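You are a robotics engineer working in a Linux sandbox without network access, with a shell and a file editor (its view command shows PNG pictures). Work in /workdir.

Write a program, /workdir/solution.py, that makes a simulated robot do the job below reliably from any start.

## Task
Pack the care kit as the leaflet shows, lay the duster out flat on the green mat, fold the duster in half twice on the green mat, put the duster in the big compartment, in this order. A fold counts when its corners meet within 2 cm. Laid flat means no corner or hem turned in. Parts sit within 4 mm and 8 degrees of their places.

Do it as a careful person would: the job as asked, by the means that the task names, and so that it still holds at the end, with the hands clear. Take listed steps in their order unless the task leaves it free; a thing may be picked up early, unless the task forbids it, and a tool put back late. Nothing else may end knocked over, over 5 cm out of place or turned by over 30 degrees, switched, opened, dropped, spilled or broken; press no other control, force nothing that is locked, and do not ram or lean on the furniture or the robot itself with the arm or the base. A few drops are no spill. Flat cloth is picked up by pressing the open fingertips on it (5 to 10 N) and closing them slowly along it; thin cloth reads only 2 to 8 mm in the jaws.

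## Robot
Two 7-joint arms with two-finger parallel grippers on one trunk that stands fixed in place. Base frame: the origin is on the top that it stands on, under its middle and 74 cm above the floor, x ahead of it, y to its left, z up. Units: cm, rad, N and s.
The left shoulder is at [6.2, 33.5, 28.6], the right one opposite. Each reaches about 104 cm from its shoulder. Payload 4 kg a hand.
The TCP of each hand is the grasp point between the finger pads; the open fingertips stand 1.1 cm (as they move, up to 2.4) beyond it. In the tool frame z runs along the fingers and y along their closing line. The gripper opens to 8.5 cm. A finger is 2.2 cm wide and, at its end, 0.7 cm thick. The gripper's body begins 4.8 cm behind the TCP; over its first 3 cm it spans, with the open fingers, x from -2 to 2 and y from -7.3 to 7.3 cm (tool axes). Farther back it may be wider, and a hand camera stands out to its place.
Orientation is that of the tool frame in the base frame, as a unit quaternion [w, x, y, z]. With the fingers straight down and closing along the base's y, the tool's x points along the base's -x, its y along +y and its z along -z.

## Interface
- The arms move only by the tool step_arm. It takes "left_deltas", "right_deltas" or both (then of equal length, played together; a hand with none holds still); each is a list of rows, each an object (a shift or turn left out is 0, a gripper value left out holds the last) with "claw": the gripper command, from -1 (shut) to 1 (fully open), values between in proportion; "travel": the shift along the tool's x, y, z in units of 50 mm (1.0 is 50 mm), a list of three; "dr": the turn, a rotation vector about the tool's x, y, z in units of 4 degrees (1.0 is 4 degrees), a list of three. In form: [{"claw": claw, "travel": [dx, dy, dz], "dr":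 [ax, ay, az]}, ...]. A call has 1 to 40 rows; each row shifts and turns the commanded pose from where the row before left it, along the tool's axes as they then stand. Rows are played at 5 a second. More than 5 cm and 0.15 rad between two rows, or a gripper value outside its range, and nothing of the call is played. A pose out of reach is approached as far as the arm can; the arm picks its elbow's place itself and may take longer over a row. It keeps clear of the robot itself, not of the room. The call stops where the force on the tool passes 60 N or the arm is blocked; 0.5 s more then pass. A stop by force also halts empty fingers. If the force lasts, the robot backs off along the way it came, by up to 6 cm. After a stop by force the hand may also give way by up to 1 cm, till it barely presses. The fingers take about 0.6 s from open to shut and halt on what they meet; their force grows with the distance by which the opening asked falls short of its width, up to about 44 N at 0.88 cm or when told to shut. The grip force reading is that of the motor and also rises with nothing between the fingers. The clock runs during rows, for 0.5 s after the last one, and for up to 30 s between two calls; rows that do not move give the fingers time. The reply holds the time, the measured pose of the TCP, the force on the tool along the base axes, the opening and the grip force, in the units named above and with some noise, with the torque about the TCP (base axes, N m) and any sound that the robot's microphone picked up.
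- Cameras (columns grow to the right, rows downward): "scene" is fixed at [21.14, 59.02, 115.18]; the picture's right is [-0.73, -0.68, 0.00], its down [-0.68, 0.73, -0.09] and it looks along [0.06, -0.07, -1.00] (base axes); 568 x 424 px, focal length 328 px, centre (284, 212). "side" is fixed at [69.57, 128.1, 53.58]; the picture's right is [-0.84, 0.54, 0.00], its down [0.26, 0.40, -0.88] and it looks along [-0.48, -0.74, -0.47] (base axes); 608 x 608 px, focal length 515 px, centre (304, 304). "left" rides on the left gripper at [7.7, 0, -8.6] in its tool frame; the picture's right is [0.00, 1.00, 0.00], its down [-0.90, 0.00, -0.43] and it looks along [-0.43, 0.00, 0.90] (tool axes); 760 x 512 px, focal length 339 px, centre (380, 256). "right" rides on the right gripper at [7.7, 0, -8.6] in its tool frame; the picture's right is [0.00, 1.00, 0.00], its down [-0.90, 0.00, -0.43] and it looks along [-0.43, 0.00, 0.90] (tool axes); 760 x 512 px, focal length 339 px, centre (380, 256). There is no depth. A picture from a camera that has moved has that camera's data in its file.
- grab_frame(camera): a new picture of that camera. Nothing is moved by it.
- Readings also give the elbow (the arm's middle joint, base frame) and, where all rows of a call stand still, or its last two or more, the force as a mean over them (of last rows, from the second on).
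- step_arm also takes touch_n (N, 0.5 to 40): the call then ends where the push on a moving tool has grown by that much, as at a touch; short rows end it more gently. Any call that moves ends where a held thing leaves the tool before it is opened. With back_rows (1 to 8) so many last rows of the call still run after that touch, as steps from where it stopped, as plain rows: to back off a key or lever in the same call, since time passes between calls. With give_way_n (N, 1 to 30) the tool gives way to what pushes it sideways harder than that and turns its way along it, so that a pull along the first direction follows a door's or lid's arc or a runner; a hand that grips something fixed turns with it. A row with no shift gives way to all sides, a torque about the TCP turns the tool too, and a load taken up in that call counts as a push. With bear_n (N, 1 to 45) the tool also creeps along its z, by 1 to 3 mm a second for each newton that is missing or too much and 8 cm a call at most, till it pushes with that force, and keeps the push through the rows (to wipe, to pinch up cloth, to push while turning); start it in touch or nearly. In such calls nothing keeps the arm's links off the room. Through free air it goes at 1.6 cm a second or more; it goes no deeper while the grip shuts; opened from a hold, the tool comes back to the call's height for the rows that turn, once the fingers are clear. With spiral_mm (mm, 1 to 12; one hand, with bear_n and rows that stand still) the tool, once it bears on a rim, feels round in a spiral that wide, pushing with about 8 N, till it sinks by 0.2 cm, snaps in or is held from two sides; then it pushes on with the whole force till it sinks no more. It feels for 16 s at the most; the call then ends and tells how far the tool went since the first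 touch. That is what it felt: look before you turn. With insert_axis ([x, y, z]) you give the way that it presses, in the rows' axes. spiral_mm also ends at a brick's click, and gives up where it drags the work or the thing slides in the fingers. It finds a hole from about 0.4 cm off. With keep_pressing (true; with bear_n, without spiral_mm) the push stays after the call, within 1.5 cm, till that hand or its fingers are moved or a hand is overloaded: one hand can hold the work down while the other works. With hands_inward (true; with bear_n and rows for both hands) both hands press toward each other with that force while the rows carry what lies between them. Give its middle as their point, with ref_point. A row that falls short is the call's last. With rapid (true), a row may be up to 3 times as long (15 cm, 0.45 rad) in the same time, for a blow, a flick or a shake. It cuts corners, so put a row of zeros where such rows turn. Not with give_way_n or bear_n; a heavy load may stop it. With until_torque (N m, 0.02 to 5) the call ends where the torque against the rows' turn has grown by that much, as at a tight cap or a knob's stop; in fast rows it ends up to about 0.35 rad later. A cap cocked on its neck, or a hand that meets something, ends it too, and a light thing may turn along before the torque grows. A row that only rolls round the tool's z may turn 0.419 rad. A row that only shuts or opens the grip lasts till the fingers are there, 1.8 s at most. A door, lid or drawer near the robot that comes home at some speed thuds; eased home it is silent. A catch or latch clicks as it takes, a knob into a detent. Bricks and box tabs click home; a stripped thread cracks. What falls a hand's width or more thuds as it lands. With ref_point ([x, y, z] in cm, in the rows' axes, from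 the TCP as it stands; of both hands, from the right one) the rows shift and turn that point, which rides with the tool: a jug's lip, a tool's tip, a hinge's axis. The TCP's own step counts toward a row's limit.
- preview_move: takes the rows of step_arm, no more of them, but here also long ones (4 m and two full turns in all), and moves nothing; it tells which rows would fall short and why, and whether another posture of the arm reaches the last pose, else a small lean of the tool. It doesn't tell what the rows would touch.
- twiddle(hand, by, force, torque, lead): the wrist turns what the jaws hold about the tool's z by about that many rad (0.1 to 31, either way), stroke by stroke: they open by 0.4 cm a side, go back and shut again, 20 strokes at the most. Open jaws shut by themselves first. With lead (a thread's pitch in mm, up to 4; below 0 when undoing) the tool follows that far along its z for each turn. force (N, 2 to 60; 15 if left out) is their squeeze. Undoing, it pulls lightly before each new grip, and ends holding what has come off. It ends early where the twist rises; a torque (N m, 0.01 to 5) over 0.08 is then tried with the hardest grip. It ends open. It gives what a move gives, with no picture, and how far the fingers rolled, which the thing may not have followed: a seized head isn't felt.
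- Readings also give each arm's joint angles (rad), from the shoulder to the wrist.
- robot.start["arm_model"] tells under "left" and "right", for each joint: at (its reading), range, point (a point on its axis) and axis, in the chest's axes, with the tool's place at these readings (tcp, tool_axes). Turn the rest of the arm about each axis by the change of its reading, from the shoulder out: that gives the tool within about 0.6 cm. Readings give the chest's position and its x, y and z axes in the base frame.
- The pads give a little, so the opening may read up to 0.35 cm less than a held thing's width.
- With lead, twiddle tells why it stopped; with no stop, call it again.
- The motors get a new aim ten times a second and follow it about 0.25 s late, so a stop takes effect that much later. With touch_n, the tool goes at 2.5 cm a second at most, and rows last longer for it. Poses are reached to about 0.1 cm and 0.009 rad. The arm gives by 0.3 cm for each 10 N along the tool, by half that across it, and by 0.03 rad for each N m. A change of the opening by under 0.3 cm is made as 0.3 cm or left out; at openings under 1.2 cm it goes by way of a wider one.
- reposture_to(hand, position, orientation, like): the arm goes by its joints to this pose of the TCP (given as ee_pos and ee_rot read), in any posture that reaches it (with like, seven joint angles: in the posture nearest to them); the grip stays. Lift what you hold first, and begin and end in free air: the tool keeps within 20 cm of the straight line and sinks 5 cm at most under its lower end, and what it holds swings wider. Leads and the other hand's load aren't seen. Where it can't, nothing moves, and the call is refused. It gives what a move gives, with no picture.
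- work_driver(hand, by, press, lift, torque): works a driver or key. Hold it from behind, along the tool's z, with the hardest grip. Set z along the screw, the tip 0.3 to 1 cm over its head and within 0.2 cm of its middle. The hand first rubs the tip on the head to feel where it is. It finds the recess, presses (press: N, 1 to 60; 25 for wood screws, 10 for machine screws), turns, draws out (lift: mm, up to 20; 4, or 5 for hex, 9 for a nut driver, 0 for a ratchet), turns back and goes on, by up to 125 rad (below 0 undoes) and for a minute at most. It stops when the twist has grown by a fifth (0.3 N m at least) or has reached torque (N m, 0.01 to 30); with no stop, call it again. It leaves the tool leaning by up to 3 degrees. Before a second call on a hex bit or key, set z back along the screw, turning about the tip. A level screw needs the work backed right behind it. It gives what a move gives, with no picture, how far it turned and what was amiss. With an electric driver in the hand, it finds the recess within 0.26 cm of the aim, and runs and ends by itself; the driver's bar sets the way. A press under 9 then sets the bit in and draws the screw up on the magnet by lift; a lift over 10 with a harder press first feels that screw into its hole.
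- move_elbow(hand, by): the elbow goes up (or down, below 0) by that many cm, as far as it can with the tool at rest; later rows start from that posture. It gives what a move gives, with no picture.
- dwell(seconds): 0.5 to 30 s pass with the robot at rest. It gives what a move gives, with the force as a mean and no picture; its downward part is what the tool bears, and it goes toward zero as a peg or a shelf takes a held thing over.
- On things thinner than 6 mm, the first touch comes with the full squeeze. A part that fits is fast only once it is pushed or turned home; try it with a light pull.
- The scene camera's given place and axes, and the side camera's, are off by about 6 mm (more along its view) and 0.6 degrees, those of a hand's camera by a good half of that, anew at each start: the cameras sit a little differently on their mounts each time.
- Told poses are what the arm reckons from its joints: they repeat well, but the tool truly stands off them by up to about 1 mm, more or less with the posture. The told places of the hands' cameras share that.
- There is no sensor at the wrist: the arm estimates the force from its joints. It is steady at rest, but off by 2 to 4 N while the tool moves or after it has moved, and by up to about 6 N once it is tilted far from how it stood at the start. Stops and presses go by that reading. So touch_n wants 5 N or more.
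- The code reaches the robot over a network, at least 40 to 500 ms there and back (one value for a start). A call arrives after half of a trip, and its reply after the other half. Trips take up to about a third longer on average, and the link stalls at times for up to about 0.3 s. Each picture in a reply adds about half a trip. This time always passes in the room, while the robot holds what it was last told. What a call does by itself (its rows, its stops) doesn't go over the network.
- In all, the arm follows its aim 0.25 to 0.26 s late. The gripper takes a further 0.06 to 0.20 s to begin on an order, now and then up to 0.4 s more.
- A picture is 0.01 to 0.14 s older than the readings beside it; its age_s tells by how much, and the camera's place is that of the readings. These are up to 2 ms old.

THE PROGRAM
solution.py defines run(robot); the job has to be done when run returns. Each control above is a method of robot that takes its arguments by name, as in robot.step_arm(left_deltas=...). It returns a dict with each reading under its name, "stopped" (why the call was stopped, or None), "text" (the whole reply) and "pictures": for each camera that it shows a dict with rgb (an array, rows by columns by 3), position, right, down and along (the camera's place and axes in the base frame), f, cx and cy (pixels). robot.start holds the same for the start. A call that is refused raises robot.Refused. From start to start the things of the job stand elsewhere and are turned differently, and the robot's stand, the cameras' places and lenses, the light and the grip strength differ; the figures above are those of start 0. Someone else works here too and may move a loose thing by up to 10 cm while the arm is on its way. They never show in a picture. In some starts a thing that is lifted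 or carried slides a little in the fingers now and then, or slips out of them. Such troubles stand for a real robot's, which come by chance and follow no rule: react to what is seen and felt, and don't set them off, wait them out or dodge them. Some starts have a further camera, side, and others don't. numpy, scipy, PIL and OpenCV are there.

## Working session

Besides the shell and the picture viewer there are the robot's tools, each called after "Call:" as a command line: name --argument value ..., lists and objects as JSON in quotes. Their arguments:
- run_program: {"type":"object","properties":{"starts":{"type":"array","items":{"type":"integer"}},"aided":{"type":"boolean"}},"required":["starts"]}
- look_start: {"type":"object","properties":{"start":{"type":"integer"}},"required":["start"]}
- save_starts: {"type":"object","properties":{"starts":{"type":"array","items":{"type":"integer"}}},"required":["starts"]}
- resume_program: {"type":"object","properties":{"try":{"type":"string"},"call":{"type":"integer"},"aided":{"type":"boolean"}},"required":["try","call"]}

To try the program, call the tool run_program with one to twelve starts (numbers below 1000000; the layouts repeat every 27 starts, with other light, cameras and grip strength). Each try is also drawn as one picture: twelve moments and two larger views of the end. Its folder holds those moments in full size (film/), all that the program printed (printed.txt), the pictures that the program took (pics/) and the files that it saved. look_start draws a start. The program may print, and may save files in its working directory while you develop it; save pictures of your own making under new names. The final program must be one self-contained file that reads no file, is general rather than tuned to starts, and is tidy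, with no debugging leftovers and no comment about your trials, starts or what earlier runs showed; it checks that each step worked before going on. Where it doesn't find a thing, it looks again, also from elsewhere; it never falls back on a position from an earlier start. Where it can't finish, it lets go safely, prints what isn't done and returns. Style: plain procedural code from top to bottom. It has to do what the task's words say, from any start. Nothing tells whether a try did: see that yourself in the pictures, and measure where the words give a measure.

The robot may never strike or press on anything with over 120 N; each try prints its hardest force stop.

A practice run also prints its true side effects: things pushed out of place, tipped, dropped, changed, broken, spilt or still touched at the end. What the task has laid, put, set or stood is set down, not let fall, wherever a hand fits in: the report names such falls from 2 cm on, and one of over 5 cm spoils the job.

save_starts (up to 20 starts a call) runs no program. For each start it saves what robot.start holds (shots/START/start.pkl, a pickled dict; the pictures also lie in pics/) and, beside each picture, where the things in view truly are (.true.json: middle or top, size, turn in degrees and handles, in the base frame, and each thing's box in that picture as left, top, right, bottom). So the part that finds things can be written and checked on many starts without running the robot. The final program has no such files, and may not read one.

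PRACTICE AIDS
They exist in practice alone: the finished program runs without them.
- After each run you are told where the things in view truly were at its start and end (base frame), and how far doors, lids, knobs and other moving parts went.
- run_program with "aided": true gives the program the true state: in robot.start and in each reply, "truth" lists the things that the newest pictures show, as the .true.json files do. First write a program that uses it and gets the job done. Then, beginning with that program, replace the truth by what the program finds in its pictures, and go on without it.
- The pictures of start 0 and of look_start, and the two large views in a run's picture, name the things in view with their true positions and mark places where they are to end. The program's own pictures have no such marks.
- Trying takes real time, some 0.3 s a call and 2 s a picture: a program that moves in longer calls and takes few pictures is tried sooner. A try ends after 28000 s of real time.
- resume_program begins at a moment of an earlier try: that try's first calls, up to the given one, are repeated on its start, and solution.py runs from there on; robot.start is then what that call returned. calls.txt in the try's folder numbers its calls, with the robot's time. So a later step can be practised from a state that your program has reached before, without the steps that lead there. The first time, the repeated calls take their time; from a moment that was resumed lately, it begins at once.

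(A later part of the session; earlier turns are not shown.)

View /tmp/a.png

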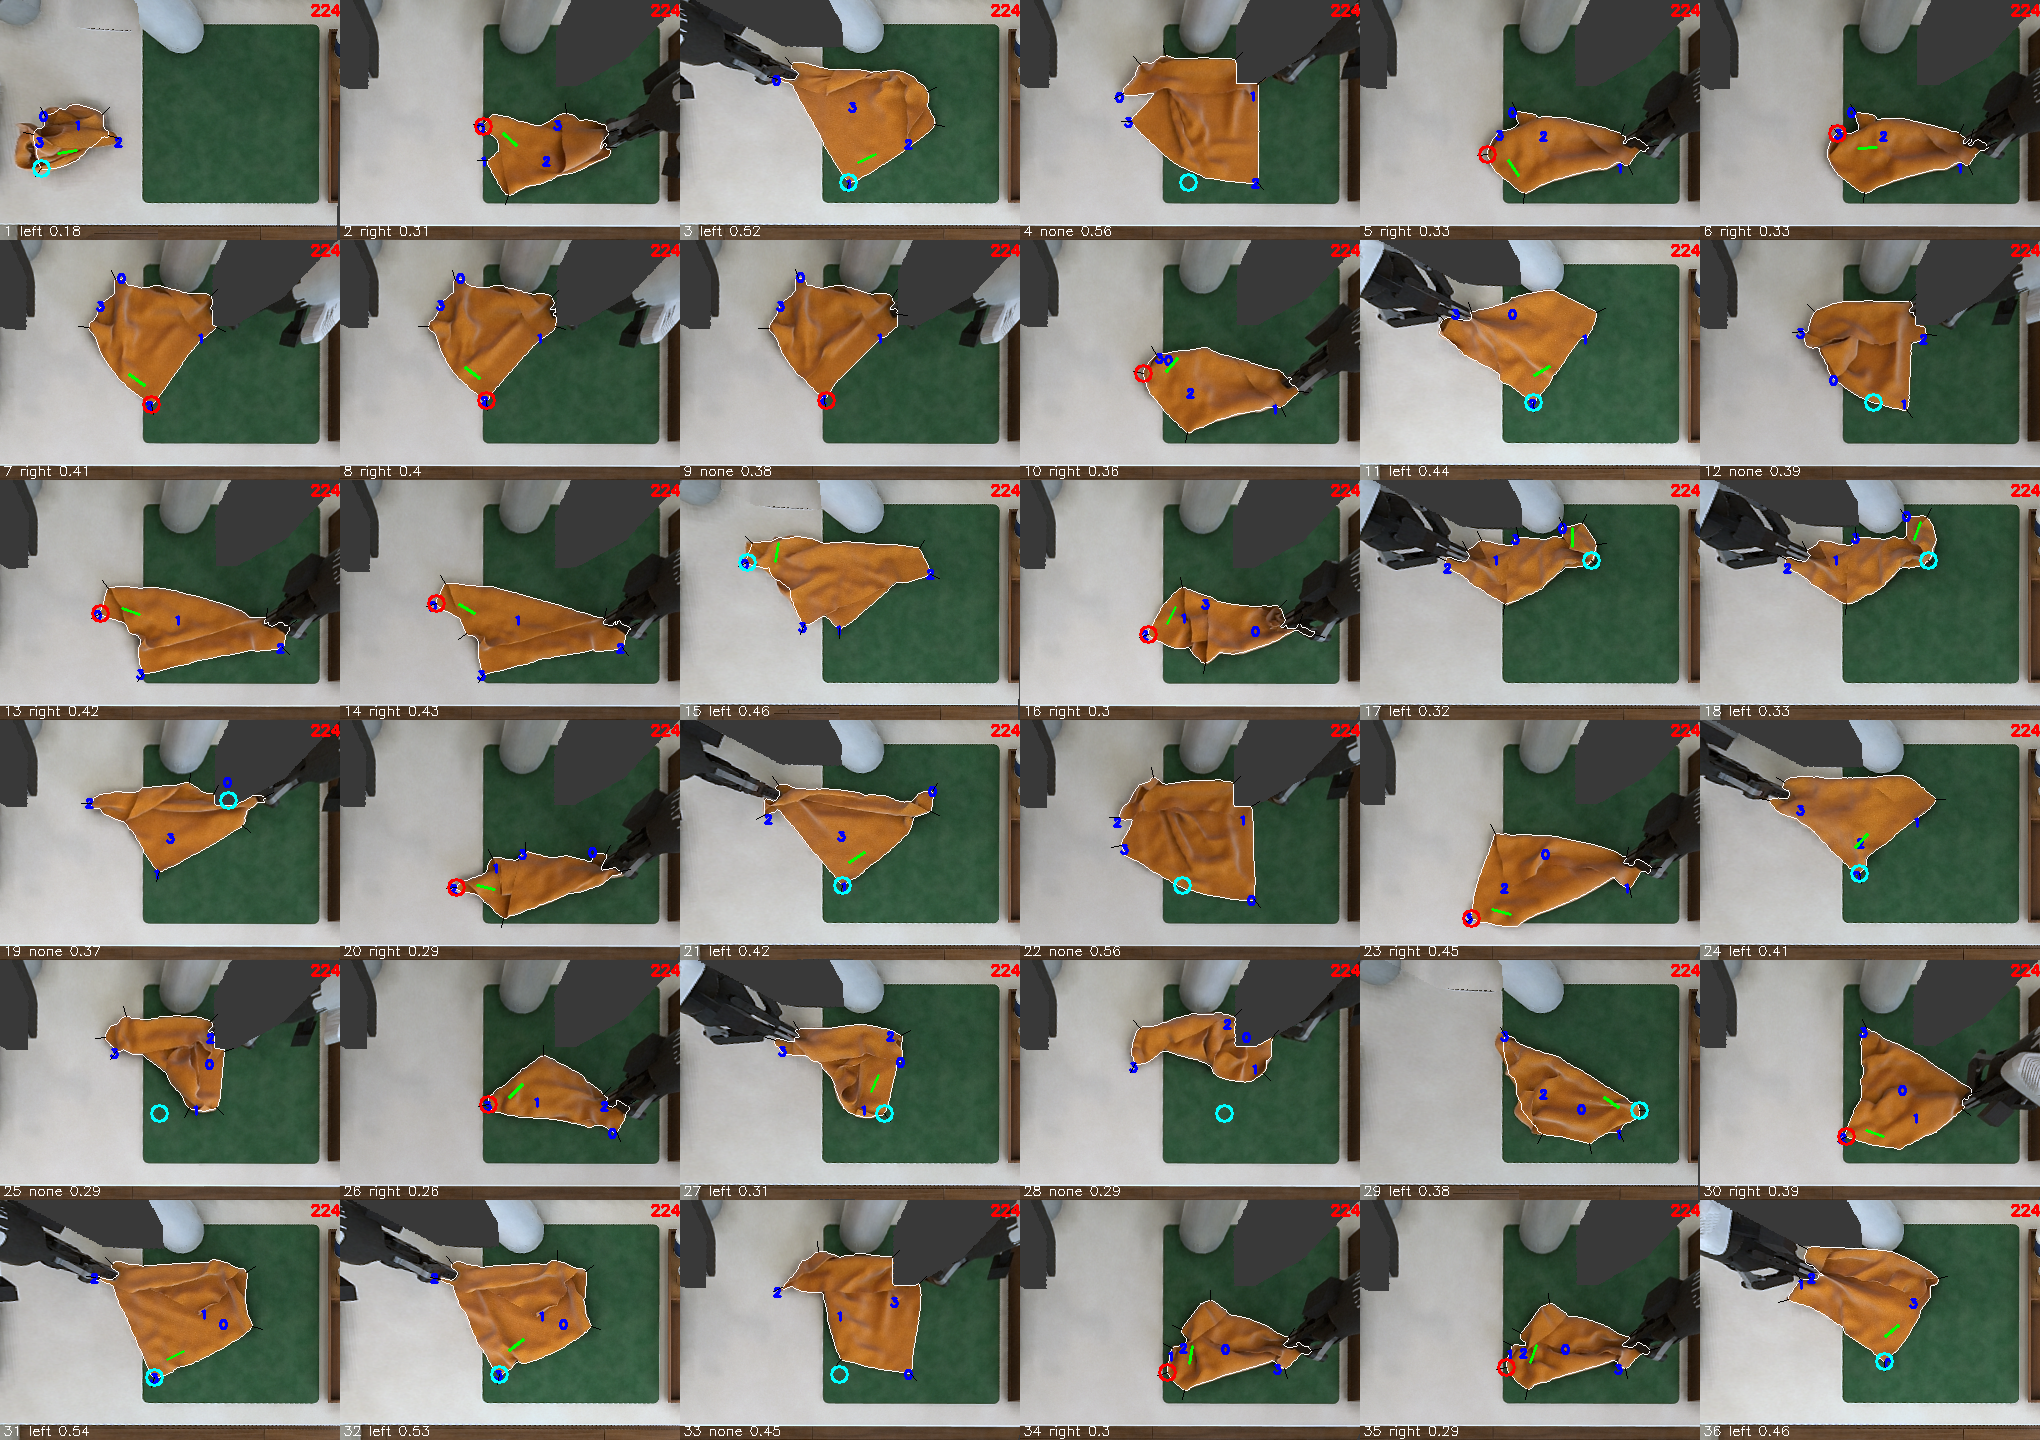

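```bash
cd /workdir && python3 dev/packets.py 080 | cut -c1-170; grep -h "CORNER VIEW" runs/080_*/log.txt | cut -c1-90 | wc -l
```

```text
080_start216  9 fold2 strip [[18.2, 42.2, 0.3], [18.8, 42.5, 0.4], [47.7, 42.5, -0.7], [46.9, 42.4, -1.6]]
       corners {left: [0.28 [2.72 2.95]], right: [0.25 [11.14 11.27]]}
      DUSTER held  max 0.6 [[0.6, 0.2], [0.5, 0.0], [0.2, -0.2]] z [0.3 0.4 3.5 3.5]
      SEEN 2 0 ope max 1.1 [[0.3, 0.4], [-0.7, 0.0], [-0.3, -0.1]] z [0.3 0.6 0.8 1.8]
      DUSTER scoop max 1.0 [[0.2, 0.4], [-0.7, 0.0], [-0.3, -0.1]] z [0.3 0.6 0.8 1.8]
       scooped {left: [1.05 [13.86 13.87]], right: [2.25 [64.22 64.68]]}
      DUSTER put [ max 1.9 [[-0.2, -0.1], [0.3, -0.8], [1.5, 0.7]] z [0.7 1.  1.4 2.1]
      SEEN 2 0 ope max 1.9 [[-0.2, -0.1], [0.3, -0.9], [1.4, 0.6]] z [0.7 1.  1.4 2.1]
080_start216  20 fold2 strip [[18.2, 42.3, 0.6], [18.4, 42.5, 0.6], [46.8, 42.1, -1.5], [46.4, 42.0, -2.0]]
       corners {left: [0.28 [1.89 3.14]], right: [0.28 [10.80 11.87]]}
      DUSTER held  max 1.4 [[0.2, 0.2], [0.9, 0.5], [1.2, -0.8]] z [0.6 0.6 3.4 2.8]
      SEEN 2 0 ope max 1.8 [[0.1, 0.2], [0.0, 0.5], [1.5, -0.5]] z [0.3 0.4 1.6 1.7]
080_start217  7 fold2 strip [[13.5, 42.1, 0.3], [13.5, 42.2, 0.5], [42.2, 42.1, -2.1], [41.9, 42.2, -2.5]]
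       corners {left: [0.24 [2.78 2.97]], right: [0.27 [11.33 11.38]]}
      DUSTER held  max 0.9 [[0.1, 0.0], [0.8, -0.4], [0.5, -0.6]] z [0.3 0.4 3.3 3.4]
      SEEN 2 0 ope max 0.8 [[0.1, 0.1], [-0.6, -0.3], [-0.4, -0.3]] z [0.3 0.4 0.7 0.8]
      DUSTER scoop max 0.8 [[0.1, 0.1], [-0.5, -0.4], [-0.2, -0.4]] z [0.3 0.4 0.6 0.8]
       scooped {left: [1.05 [14.00 14.01]], right: [2.16 [65.49 65.63]]}
      DUSTER put [ max 1.3 [[0.0, 0.0], [0.4, -0.3], [0.3, 1.0]] z [0.7 0.9 1.1 1.2]
      SEEN 2 0 ope max 1.3 [[0.0, 0.0], [0.4, -0.3], [0.3, 1.0]] z [0.7 0.9 1.1 1.2]
080_start219  26 fold2 strip [[18.6, 42.1, 0.3], [17.4, 41.2, 0.9], [47.7, 42.4, -0.4], [46.9, 42.5, -0.5]]
       corners {left: [0.27 [2.77 3.03]], right: [0.27 [11.53 11.60]]}
      DUSTER held  max 1.5 [[-0.9, -0.6], [0.0, -0.1], [0.5, 0.0]] z [0.3 0.5 3.4 3.4]
      SEEN 2 0 ope max 1.5 [[-0.3, -0.6], [-0.4, 0.5], [0.4, 0.7]] z [0.3 0.3 0.5 0.9]
      DUSTER scoop max 1.9 [[-0.2, -0.6], [-0.4, 0.5], [1.1, 0.8]] z [0.3 0.3 0.6 1. ]
       scooped {left: [0.35 [13.78 14.25]], right: [2.18 [64.30 64.82]]}
      DUSTER put [ max 3.3 [[0.4, -0.3], [-0.4, 0.0], [-1.0, 2.7]] z [0.7 0.7 1.1 1.4]
      SEEN 2 0 ope max 3.3 [[0.4, -0.2], [-0.4, 0.1], [-1.0, 2.8]] z [0.7 0.7 1.1 1.4]
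080_start220  19 fold2 strip [[18.5, 42.0, 0.3], [20.4, 40.7, 0.3], [46.6, 41.8, -1.3], [47.5, 41.6, -2.3]]
       corners {left: [0.28 [2.48 3.25]], right: [0.28 [10.32 11.29]]}
      DUSTER held  max 2.5 [[1.5, -1.5], [0.8, -0.8], [-1.0, -1.9]] z [0.6 0.3 3.4 3.4]
      SEEN 2 0 ope max 3.0 [[1.8, -1.5], [-0.5, -0.9], [-1.2, -1.6]] z [0.3 0.3 1.4 0.9]
      DUSTER scoop max 3.1 [[1.8, -1.5], [-0.6, -0.9], [-1.3, -1.5]] z [0.3 0.3 1.3 0.9]
       scooped {left: [0.39 [12.23 14.54]], right: [2.21 [62.95 63.38]]}
      DUSTER put [ max 0.9 [[0.2, 0.0], [0.8, -0.3], [0.6, 0.0]] z [0.8 0.7 1.9 1.9]
      SEEN 2 0 ope max 0.9 [[0.2, 0.0], [0.8, -0.4], [0.6, 0.0]] z [0.8 0.7 1.9 1.9]
080_start221  14 fold2 strip [[17.8, 42.6, 0.3], [18.4, 42.7, 0.3], [47.3, 42.4, -0.2], [47.4, 42.3, -1.8]]
       corners {left: [0.29 [3.11 3.13]], right: [0.32 [11.31 11.47]]}
      DUSTER held  max 1.9 [[0.7, 0.1], [1.9, 0.2], [0.7, 0.0]] z [0.3 0.3 3.3 3.6]
      SEEN 2 0 ope max 1.2 [[0.7, 0.1], [1.0, 0.7], [0.3, 0.5]] z [0.3 0.3 0.7 1.2]
      DUSTER scoop max 1.1 [[0.7, 0.1], [0.9, 0.7], [0.6, 0.5]] z [0.3 0.3 0.7 1.2]
       scooped {left: [1.20 [13.83 13.95]], right: [2.21 [64.91 64.96]]}
      DUSTER put [ max 3.0 [[-0.2, 0.6], [-1.5, 2.4], [-1.8, 2.4]] z [0.8 0.7 1.3 1.5]
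      SEEN 2 0 ope max 2.9 [[-0.2, 0.6], [-1.5, 2.3], [-1.8, 2.3]] z [0.8 0.7 1.3 1.5]
080_start222  8 fold2 strip [[18.4, 42.7, 0.4], [18.0, 42.6, 0.5], [47.4, 42.3, -0.5], [46.9, 42.1, -2.2]]
       corners {left: [0.28 [2.78 2.88]], right: [0.24 [11.21 11.31]]}
      DUSTER held  max 2.0 [[-0.4, -0.1], [1.6, 0.2], [0.9, 0.0]] z [0.4 0.5 3.5 3.6]
      SEEN 2 0 ope max 0.9 [[-0.4, -0.1], [0.3, 0.4], [0.1, 0.3]] z [0.3 0.4 0.5 0.7]
      DUSTER scoop max 1.3 [[-0.4, -0.2], [0.3, 0.3], [0.9, 0.0]] z [0.3 0.4 0.5 0.8]
       scooped {left: [0.20 [13.63 14.31]], right: [2.24 [64.80 65.00]]}
      DUSTER put [ max 2.1 [[0.1, 0.0], [-0.1, 0.3], [-0.4, 2.0]] z [0.7 0.9 1.  1.3]
      SEEN 2 0 ope max 2.0 [[0.1, 0.0], [-0.1, 0.3], [-0.4, 1.9]] z [0.7 0.9 1.  1.3]
080_start222  16 fold2 strip [[17.9, 42.7, 0.3], [19.4, 42.5, 0.6], [48.0, 40.3, -0.8], [47.3, 43.9, -0.9]]
       corners {left: [0.16 [1.80 2.85]], right: [0.28 [8.91 12.47]]}
      SEEN 2 0 ope max 29.7 [[1.5, -0.3], [29.6, -2.8], [29.1, 0.9]] z [ 0.3  0.6 -1.9 -1.7]
080_start222  17 fold2 strip [[18.2, 42.7, 0.3], [19.7, 42.4, 0.6], [47.3, 43.6, -1.7], [47.8, 39.9, -1.9]]
       corners {left: [0.16 [2.28 3.21]], right: [0.28 [8.97 12.57]]}
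      SEEN 2 0 ope max 28.4 [[1.6, -0.2], [27.8, 0.9], [28.3, -2.8]] z [ 0.3  0.6 -2.8 -3.7]
080_start223  10 fold2 strip [[18.6, 37.3, 0.6], [17.9, 37.2, 0.8], [46.9, 37.3, -1.0], [46.9, 37.3, -2.4]]
       corners {left: [0.24 [2.36 2.51]], right: [0.24 [11.24 11.28]]}
      DUSTER held  max 1.5 [[-0.7, 0.0], [-0.1, -0.7], [-1.2, -0.9]] z [0.6 0.8 3.1 3.4]
      SEEN 2 0 ope max 1.8 [[-0.7, -0.1], [-1.1, -0.7], [-1.7, -0.7]] z [0.4 0.6 0.7 0.9]
      DUSTER scoop max 1.8 [[-0.6, -0.1], [-1.1, -0.7], [-1.7, -0.6]] z [0.4 0.7 0.7 0.9]
       scooped {left: [0.44 [13.83 14.28]], right: [2.16 [59.69 59.86]]}
      DUSTER put [ max 1.0 [[0.0, -0.3], [0.4, -0.4], [-0.3, 0.3]] z [0.8 1.  1.2 1.3]
      SEEN 2 0 ope max 1.0 [[0.0, -0.3], [0.4, -0.4], [-0.3, 0.3]] z [0.8 1.  1.2 1.3]
080_start228  9 fold2 strip [[12.8, 47.2, 0.3], [13.4, 47.3, 0.5], [42.8, 47.2, -0.6], [42.1, 47.3, -1.2]]
       corners {left: [0.28 [2.70 2.79]], right: [0.24 [11.41 11.47]]}
      DUSTER held  max 1.0 [[0.6, 0.1], [1.0, -0.2], [0.9, -0.3]] z [0.3 0.5 3.4 3.4]
      SEEN 2 0 ope max 1.2 [[0.6, 0.1], [-0.4, -0.6], [-0.1, -0.4]] z [0.3 0.5 0.5 1.1]
      DUSTER scoop max 1.3 [[0.6, 0.1], [-0.4, -0.7], [0.0, -0.5]] z [0.3 0.5 0.5 1.1]
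       scooped {left: [1.04 [13.94 14.16]], right: [2.24 [69.99 70.08]]}
      DUSTER put [ max 1.5 [[0.0, 0.2], [0.8, -0.7], [0.6, 0.8]] z [0.7 0.9 0.9 1.6]
      SEEN 2 0 ope max 1.4 [[0.0, 0.2], [0.8, -0.7], [0.6, 0.7]] z [0.7 0.9 0.9 1.6]
080_start242  11 fold2 strip [[13.1, 41.8, 0.5], [13.6, 42.6, 0.5], [42.4, 42.3, -0.5], [42.4, 42.4, -2.2]]
       corners {left: [0.25 [3.00 3.07]], right: [0.25 [11.04 11.09]]}
      DUSTER held  max 2.0 [[0.5, 0.6], [2.0, 0.4], [0.8, 0.2]] z [0.4 0.4 3.3 3.7]
      SEEN 2 0 ope max 1.0 [[0.4, 0.5], [0.9, 0.5], [0.3, 0.4]] z [0.4 0.3 0.5 0.7]
      DUSTER scoop max 1.0 [[0.4, 0.5], [0.9, 0.5], [0.7, 0.5]] z [0.4 0.3 0.6 0.8]
       scooped {left: [1.20 [13.97 14.14]], right: [2.24 [65.87 66.02]]}
      DUSTER put [ max 2.2 [[-0.4, 0.3], [-0.9, 1.9], [-1.1, 1.9]] z [0.8 0.7 0.9 1.1]
      SEEN 2 0 ope max 2.2 [[-0.4, 0.3], [-0.9, 1.8], [-1.1, 1.9]] z [0.8 0.7 0.9 1.1]
080_start242  18 fold2 strip [[13.6, 42.6, 0.3], [13.1, 42.4, 0.4], [41.3, 41.6, -1.1], [41.2, 42.2, -2.6]]
       corners {left: [0.28 [3.13 3.36]], right: [0.25 [11.31 11.37]]}
      DUSTER held  max 3.3 [[-0.3, -0.2], [1.8, -0.4], [2.9, -0.9]] z [0.3 0.5 3.3 2.9]
      SEEN 2 0 ope max 1.6 [[-0.3, -0.1], [0.3, 0.0], [1.3, -0.3]] z [0.3 0.4 1.1 2.3]
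      DUSTER scoop max 2.1 [[-0.4, -0.2], [0.4, -0.1], [1.7, -0.3]] z [0.3 0.4 1.2 2.3]
       scooped {left: [1.15 [12.60 13.76]], right: [2.24 [64.98 65.81]]}
      DUSTER put [ max 2.5 [[0.2, -0.3], [0.3, 0.9], [0.7, 2.1]] z [0.7 0.8 1.9 2.7]
      SEEN 2 0 ope max 2.2 [[0.2, -0.3], [0.3, 0.8], [0.6, 1.9]] z [0.7 0.8 1.8 2.7]
33
```

```bash
cd /workdir && for d in runs/05[0-9]_* runs/06[0-2]_* runs/06[678]_* runs/070_*; do echo $d "$(head -1 $d/log.txt | cut -c1-90)" "|" $(tail -1 $d/log.txt | cut -c1-20); done 2>/dev/null; for d in runs/080_*; do echo $d $(grep "ROUND.* put" $d/log.txt | head -1); done; grep -vE "\] move |cand|found" runs/080_start225/log.txt | cut -c1-210 | sed -n 22,75p
```

```text
runs/050_start33 [0 t126 r1] VARIANT {lean: 1.05, al: 0.25, depth: 2.00, over: 2.70} | [31 t206 r187] DUSTE
runs/051_start55 [0 t0 r0] VARIANT {close: way, gap: 4.50, d2: 3.30, back: 2.00} | [216 t497 r1987] FAI
runs/051_start56 [0 t0 r0] VARIANT {close: across, gap: 4.50, d2: 3.30, back: 2.00} | [187 t498 r1857] FAI
runs/051_start57 [0 t0 r0] VARIANT {close: across, gap: 4.50, d2: 3.30, back: 2.00} | [194 t482 r1552] FAI
runs/051_start58 [0 t0 r0] VARIANT {close: way, gap: 4.50, d2: 3.30, back: 2.00} | [208 t500 r1596] FAI
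runs/051_start59 [0 t0 r0] VARIANT {close: across, gap: 4.50, d2: 3.30, back: 2.00} | [190 t495 r1358] FAI
runs/051_start60 [0 t0 r0] VARIANT {close: way, gap: 4.50, d2: 3.30, back: 2.00} | [203 t496 r1821] FAI
runs/051_start61 [0 t0 r0] VARIANT {close: way, gap: 4.50, d2: 3.30, back: 2.00} | [205 t489 r1579] FAI
runs/051_start62 [0 t0 r0] VARIANT {close: way, gap: 4.50, d2: 3.30, back: 2.00} | [186 t492 r1855] FAI
runs/052_start55 [0 t0 r0] VARIANT {close: way, gap: 4.50, deep: 6.00, d2: 3.30, back: 2.00} | [176 t405 r1685] FAI
runs/052_start56 [0 t0 r0] VARIANT {close: across, gap: 3.40, deep: 6.00, d2: 3.30, back: 2.00} | [154 t402 r1788] FAI
runs/052_start58 [0 t0 r0] VARIANT {close: across, gap: 4.50, deep: 6.00, d2: 3.30, back: 2.00} | [161 t432 r1967] FAI
runs/052_start59 [0 t0 r0] VARIANT {close: across, gap: 3.40, deep: 6.00, d2: 3.30, back: 2.00} | [156 t411 r1692] FAI
runs/052_start60 [0 t0 r0] VARIANT {close: way, gap: 3.40, deep: 6.00, d2: 3.30, back: 2.00} | [164 t406 r1811] FAI
runs/052_start61 [0 t0 r0] VARIANT {close: across, gap: 3.40, deep: 6.00, d2: 3.30, back: 2.00} | [155 t423 r1979] FAI
runs/052_start62 [0 t0 r0] VARIANT {close: across, gap: 4.50, deep: 6.00, d2: 3.30, back: 2.00} | [148 t428 r1842] FAI
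runs/052_start63 [0 t0 r0] VARIANT {close: across, gap: 3.40, deep: 6.00, d2: 3.30, back: 2.00} | [158 t414 r1784] FAI
runs/053_start64 [0 t0 r0] VARIANT {gap: 3.60, d2: 3.30, back: 2.00} | [151 t352 r1197] FAI
runs/053_start65 [0 t0 r0] VARIANT {gap: 4.30, d2: 3.30, back: 2.00} | [135 t332 r1232] FAI
runs/053_start66 [0 t0 r0] VARIANT {gap: 3.60, d2: 3.30, back: 2.00} | [132 t345 r1180] FAI
runs/053_start67 [0 t0 r0] VARIANT {gap: 3.60, d2: 3.30, back: 2.00} | [129 t346 r1298] FAI
runs/053_start68 [0 t0 r0] VARIANT {gap: 4.30, d2: 3.30, back: 2.00} | [141 t366 r922] FAIL
runs/053_start69 [0 t0 r0] VARIANT {gap: 4.30, d2: 3.30, back: 2.00} | [76 t179 r519] FAIL
runs/053_start70 [0 t0 r0] VARIANT {gap: 3.60, d2: 3.30, back: 2.00} | [98 t252 r696] FAIL
runs/053_start71 [0 t0 r0] VARIANT {gap: 4.30, d2: 3.30, back: 2.00} | [89 t234 r701] FAIL
runs/054_start55 [0 t279 r685] VARIANT {d2: 3.30, tilt: 0.08} | [19 t318 r739] ROUND
runs/055_start55 [0 t279 r0] VARIANT {d2: 4.80, tilt: 0.00} | [19 t317 r60] ROUND
runs/056_start55 [0 t279 r1] VARIANT {d2: 4.80, tilt: 0.06} | [19 t318 r72] ROUND
runs/057_start55 [0 t279 r1] VARIANT {d2: 6.00, tilt: 0.05} | [19 t316 r78] ROUND
runs/058_start69 [0 t179 r372] VARIANT {g1: 5.00} | [37 t296 r586] ROUND
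runs/059_start69 [0 t296 r210] VARIANT {depth: 0.60, gap: 3.60, mode: hang} | [24 t347 r335] in Fa
runs/060_start69 [0 t296 r1] VARIANT {depth: 0.60, gap: 3.60, mode: drag} | [21 t340 r106] in Tr
runs/061_start69 [0 t296 r1] VARIANT {depth: 0.30, gap: 3.20, lean: 0.80} | [21 t337 r102] in Tr
runs/062_start69 [0 t296 r1] VARIANT {depth: 1.00, gap: 3.60, lean: 0.80} | [21 t337 r81] in Tru
runs/066_start69 [0 t296 r654] VARIANT {turn: -1.57, n: 8} | [14 t327 r688] ROUND
runs/067_start69 [0 t296 r1] VARIANT {turn: -1.57, n: 8} | [17 t330 r69] ROUND
runs/068_start69 [0 t296 r1] VARIANT {lean: 0.50, d: 2.20, gap: 4.40} | [13 t324 r69] in Tru
runs/070_start136 [0 t385 r474] VARIANT {} | [99 t641 r870] DONE
runs/080_start216 [278 t643 r1648] ROUND 10 put
runs/080_start217 [269 t591 r1484] ROUND 8 put
runs/080_start218
runs/080_start219 [516 t1172 r3846] ROUND 27 put
runs/080_start220 [456 t1141 r2745] ROUND 20 put
runs/080_start221 [332 t736 r2453] ROUND 15 put
runs/080_start222 [285 t672 r1722] ROUND 9 put
runs/080_start223 [282 t597 r1677] ROUND 11 put
runs/080_start224
runs/080_start225
runs/080_start228 [301 t697 r1827] ROUND 10 put
runs/080_start242 [342 t812 r1919] ROUND 12 put
[48 t94 r149] close look steel slide 0.52 [[0.04 0.07 -0.05]  tilt 0/0]
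[48 t94 r149] grasp steel slide [0.00 [[0 0 3.00] 0 2.40 2.70] [6.64 92.37 5.37 -1.60 -0.00 -0.00] -1.57] 2.65
[51 t102 r160] gripped steel slide 2.35 33.50 [0.10 1.40 -0.10]
[52 t104 r164] SHORT {left: [[11.72 65.13 13.93 -1.57 -0.00 -0.00] [8.18 84.11 14.03 -1.59 0.00 0.00] [-1.34 0.65 0.32 1.53 -0.23 1.00 0.17]]} stopped in row 7 (left hand): the held thing left the tool; the com
[97 t210 r330] grasp steel slide [10.13 [[0 0 3.00] 0 2.40 2.70] [2.79 86.93 7.16 -3.00 -0.00 -0.00] -1.57] -0.99
[99 t215 r337] close look steel slide 0.61 [[-9.65 -3.97 3.44]  tilt 5/90]
[99 t215 r338] grasp steel slide [10.16 [[0 0 3.00] 0 2.40 2.70] [2.66 86.91 7.16 -1.80 -0.00 -0.00] -1.57] -1.02
[102 t223 r347] gripped steel slide 2.55 28.00 [0.60 1.00 0.10]
[104 t229 r358] SHORT {left: [[11.60 65.34 8.22 -1.57 0.05 -0.07] [11.66 65.34 8.93 -1.57 0.05 -0.08] [-1.05 0.49 0.54 2.15 -0.47 0.70 0.36]]} stopped in row 2 (left hand): the force on the tool changed by as m
[105 t229 r361] hover steel slide 0.66 0.69 [[-0.53 -25.67 5.21]  tilt 0/90] [[-0.59 -25.87 5.21]  tilt 0/90] [[-0.55 -25.74 5.36]  tilt 1/90]
[105 t229 r361] case 0.78 [-0.00 0.00]
[107 t233 r367] SHORT {left: [[11.66 65.54 5.92 -1.57 0.05 -0.07] [11.34 66.46 8.40 -1.56 0.06 -0.05] [-1.08 0.50 0.53 2.15 -0.50 0.67 0.39]]} stopped in row 3 (left hand): the force on the tool changed by as m
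[107 t233 r367] down steel slide [-0.32 0.92 2.48] [0.40 -0.50 -0.80]
[109 t235 r372] hover steel slide 0.53 0.75 [[-0.69 -25.33 4.83]  tilt 0/90] [[-0.74 -25.05 4.83]  tilt 0/90] [[-0.53 -25.16 5.17]  tilt 13/90]
[109 t235 r372] case 0.80 [0.04 -0.00]
[110 t237 r376] SHORT {left: [[11.79 64.86 7.31 -1.57 -0.06 0.14] [11.84 65.43 8.41 -1.57 -0.05 0.16] [-0.86 0.42 0.58 2.36 -0.49 0.31 0.27]]} None 
[111 t238 r378] SHORT {left: [[11.79 64.86 5.56 -1.57 -0.06 0.14] [11.80 65.64 8.31 -1.57 -0.05 0.17] [-0.87 0.42 0.57 2.36 -0.50 0.30 0.28]]} stopped in row 3 (left hand): the force on the tool changed by as m
[111 t238 r378] down steel slide [0.01 0.78 2.75] [1.90 -1.40 1.30]
[112 t240 r381] SHORT {left: [[11.79 64.86 7.86 -1.57 -0.06 0.14] [11.79 65.54 8.30 -1.57 -0.05 0.17] [-0.87 0.42 0.57 2.36 -0.50 0.30 0.27]]} stopped in row 1 (left hand): the force on the tool changed by as m
[113 t240 r384] hover steel slide 0.45 0.55 [[-0.53 -24.93 4.95]  tilt 1/90] [[-0.67 -24.48 4.95]  tilt 1/90] [[-0.62 -24.67 5.06]  tilt 5/90]
[113 t240 r384] case 0.82 [-0.01 -0.02]
[114 t242 r387] SHORT {left: [[11.92 64.39 7.32 -1.57 -0.06 0.14] [11.88 65.24 8.30 -1.56 -0.05 0.17] [-0.87 0.41 0.56 2.37 -0.50 0.29 0.27]]} None 
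[115 t244 r392] SHORT {left: [[11.92 64.39 5.57 -1.57 -0.06 0.14] [11.94 64.87 7.75 -1.57 -0.04 0.16] [-0.90 0.42 0.53 2.38 -0.52 0.28 0.29]]} stopped in row 5 (left hand): the force on the tool changed by as m
[115 t244 r392] down steel slide [0.02 0.48 2.18] [0.00 -0.30 -1.00]
[118 t250 r403] SHORT {left: [[25.71 47.96 4.92 -1.57 -0.06 0.14] [25.75 48.00 6.20 -1.57 -0.06 0.14] [0.06 0.46 0.69 2.52 -0.54 0.26 -0.48]]} stopped in row 3 (left hand): the force on the tool changed by as m
[127 t265 r427] grasp steel slide [0.06 [[0 0 3.00] 0 2.40 2.70] [4.09 0.35 5.37 -2.10 -0.00 -0.00] -1.57] 51.68
[129 t271 r436] close look steel slide 0.12 [[-7.52 -90.48 1.65]  tilt 0/90]
[139 t293 r471] SHORT {left: [[8.84 95.28 23.00 -0.80 0.00 0.00] [10.52 23.82 22.46 -2.88 -0.24 0.56] [1.62 0.14 0.54 2.24 -0.01 1.39 -1.32]]} None left hand out of reach, approached as far as the arm can: row 
[141 t295 r476] SHORT {left: [[18.38 95.47 23.00 -2.30 0.00 0.00] [10.58 24.02 22.45 -2.89 -0.24 0.58] [1.62 0.15 0.54 2.24 -0.01 1.39 -1.31]]} None left hand out of reach, approached as far as the arm can: row
[143 t297 r481] SHORT {left: [[19.65 86.55 23.00 -3.70 0.00 0.00] [10.58 24.01 22.45 -2.89 -0.24 0.58] [1.62 0.15 0.54 2.24 -0.01 1.39 -1.31]]} None left hand out of reach, approached as far as the arm can: row
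[145 t300 r486] SHORT {left: [[13.84 77.28 23.00 -0.80 0.00 0.00] [10.58 24.01 22.45 -2.89 -0.24 0.58] [1.62 0.15 0.54 2.24 -0.01 1.39 -1.31]]} None left hand out of reach, approached as far as the arm can: row
[147 t302 r491] SHORT {left: [[23.38 77.47 23.00 -2.30 0.00 0.00] [10.58 24.01 22.45 -2.89 -0.24 0.58] [1.62 0.15 0.54 2.24 -0.01 1.39 -1.31]]} None left hand out of reach, approached as far as the arm can: row
[149 t304 r496] SHORT {left: [[24.65 68.55 23.00 -3.70 0.00 0.00] [10.58 24.01 22.45 -2.89 -0.24 0.58] [1.62 0.15 0.54 2.24 -0.01 1.39 -1.31]]} None left hand out of reach, approached as far as the arm can: row
[151 t306 r501] SHORT {left: [[27.84 93.28 23.00 -0.80 0.00 0.00] [10.58 24.01 22.45 -2.89 -0.24 0.58] [1.62 0.15 0.54 2.24 -0.01 1.39 -1.31]]} None left hand out of reach, approached as far as the arm can: row
[153 t308 r506] SHORT {left: [[37.32 93.40 23.00 -2.30 0.03 0.03] [10.58 24.01 22.45 -2.89 -0.24 0.58] [1.62 0.15 0.54 2.24 -0.01 1.39 -1.31]]} None left hand out of reach, approached as far as the arm can: row
[155 t310 r511] SHORT {left: [[38.65 84.55 23.00 -3.70 0.00 0.00] [10.58 24.01 22.45 -2.89 -0.24 0.58] [1.62 0.15 0.54 2.24 -0.01 1.39 -1.31]]} None left hand out of reach, approached as far as the arm can: row
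[157 t312 r517] SHORT {left: [[-8.16 91.28 30.00 -0.80 0.00 0.00] [10.58 24.01 22.45 -2.89 -0.24 0.58] [1.62 0.15 0.54 2.24 -0.01 1.39 -1.31]]} None left hand out of reach, approached as far as the arm can: row
[159 t314 r523] SHORT {left: [[1.38 91.47 30.00 -2.30 0.00 0.00] [10.58 24.01 22.45 -2.89 -0.24 0.58] [1.62 0.15 0.54 2.24 -0.01 1.39 -1.31]]} None left hand out of reach, approached as far as the arm can: row 
[161 t316 r529] SHORT {left: [[2.65 82.55 30.00 -3.70 0.00 0.00] [10.58 24.01 22.45 -2.89 -0.24 0.58] [1.62 0.15 0.54 2.24 -0.01 1.39 -1.31]]} None left hand out of reach, approached as far as the arm can: row 
[163 t319 r534] SHORT {left: [[16.06 55.79 22.93 -0.80 -0.10 -0.22] [10.58 24.01 22.45 -2.89 -0.24 0.58] [1.62 0.15 0.54 2.24 -0.01 1.39 -1.31]]} None left hand out of reach, approached as far as the arm can: r
[165 t321 r538] SHORT {left: [[25.54 55.63 22.99 -2.30 -0.07 -0.06] [10.58 24.01 22.45 -2.89 -0.24 0.58] [1.62 0.15 0.54 2.24 -0.01 1.39 -1.31]]} None left hand out of reach, approached as far as the arm can: r
[174 t341 r571] grasp steel slide [0.65 [[0 0 3.00] 0 2.40 2.70] [26.24 46.50 5.36 -1.70 -0.01 -0.08] -1.57] 13.17
[176 t347 r579] close look steel slide 0.07 [[13.79 -44.66 1.65]  tilt 0/90]
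[203 t408 r675] grasp steel slide [0.00 [[0 0 3.00] 0 2.40 2.70] [6.87 66.79 5.37 -1.60 -0.00 -0.00] -1.57] 1.27
[205 t414 r683] close look steel slide 0.31 [[-5.93 -24.19 1.65]  tilt 0/90]
[205 t414 r683] grasp steel slide [0.00 [[0 0 3.00] 0 2.40 2.70] [6.37 66.71 5.37 -1.60 -0.00 -0.00] -1.57] 1.30
[208 t422 r691] gripped steel slide 1.65 0.10 [2.50 -0.90 -0.60]
[253 t529 r854] grasp steel slide [0.65 [[0 0 3.00] 0 2.40 2.70] [26.07 46.59 5.36 -1.70 -0.01 -0.08] -1.57] 13.10
[255 t535 r861] close look steel slide 0.14 [[13.31 -44.61 1.65]  tilt 0/90]
[264 t550 r884] grasp steel slide [0.02 [[0 0 3.00] 0 2.40 2.70] [11.59 0.95 5.37 -1.80 -0.00 -0.00] -1.57] 56.73
[266 t556 r892] close look steel slide 0.00 [[-0.71 -89.95 1.65]  tilt 0/90]
[324 t702 r1108] elbow left [[-0.21 0.57 1.36 1.80 -0.58 1.27 2.28] 695.90 [-1.09 0.30 0.00 1.77 0.00 1.08 1.64]] [-1.07 0.30 0.02 1.76 -0.01 1.09 1.66] [0.24 -0.26 0.05] 
[324 t702 r1108] grasp steel slide [9.58 [[0 0 2.20] 0.00 2.40 2.70] [14.99 83.40 4.47 -3.15 -0.08 0.00] -1.57] -0.76
[326 t704 r1112] close look steel slide 0.42 [[1.95 -7.49 1.60]  tilt 90/90]
```

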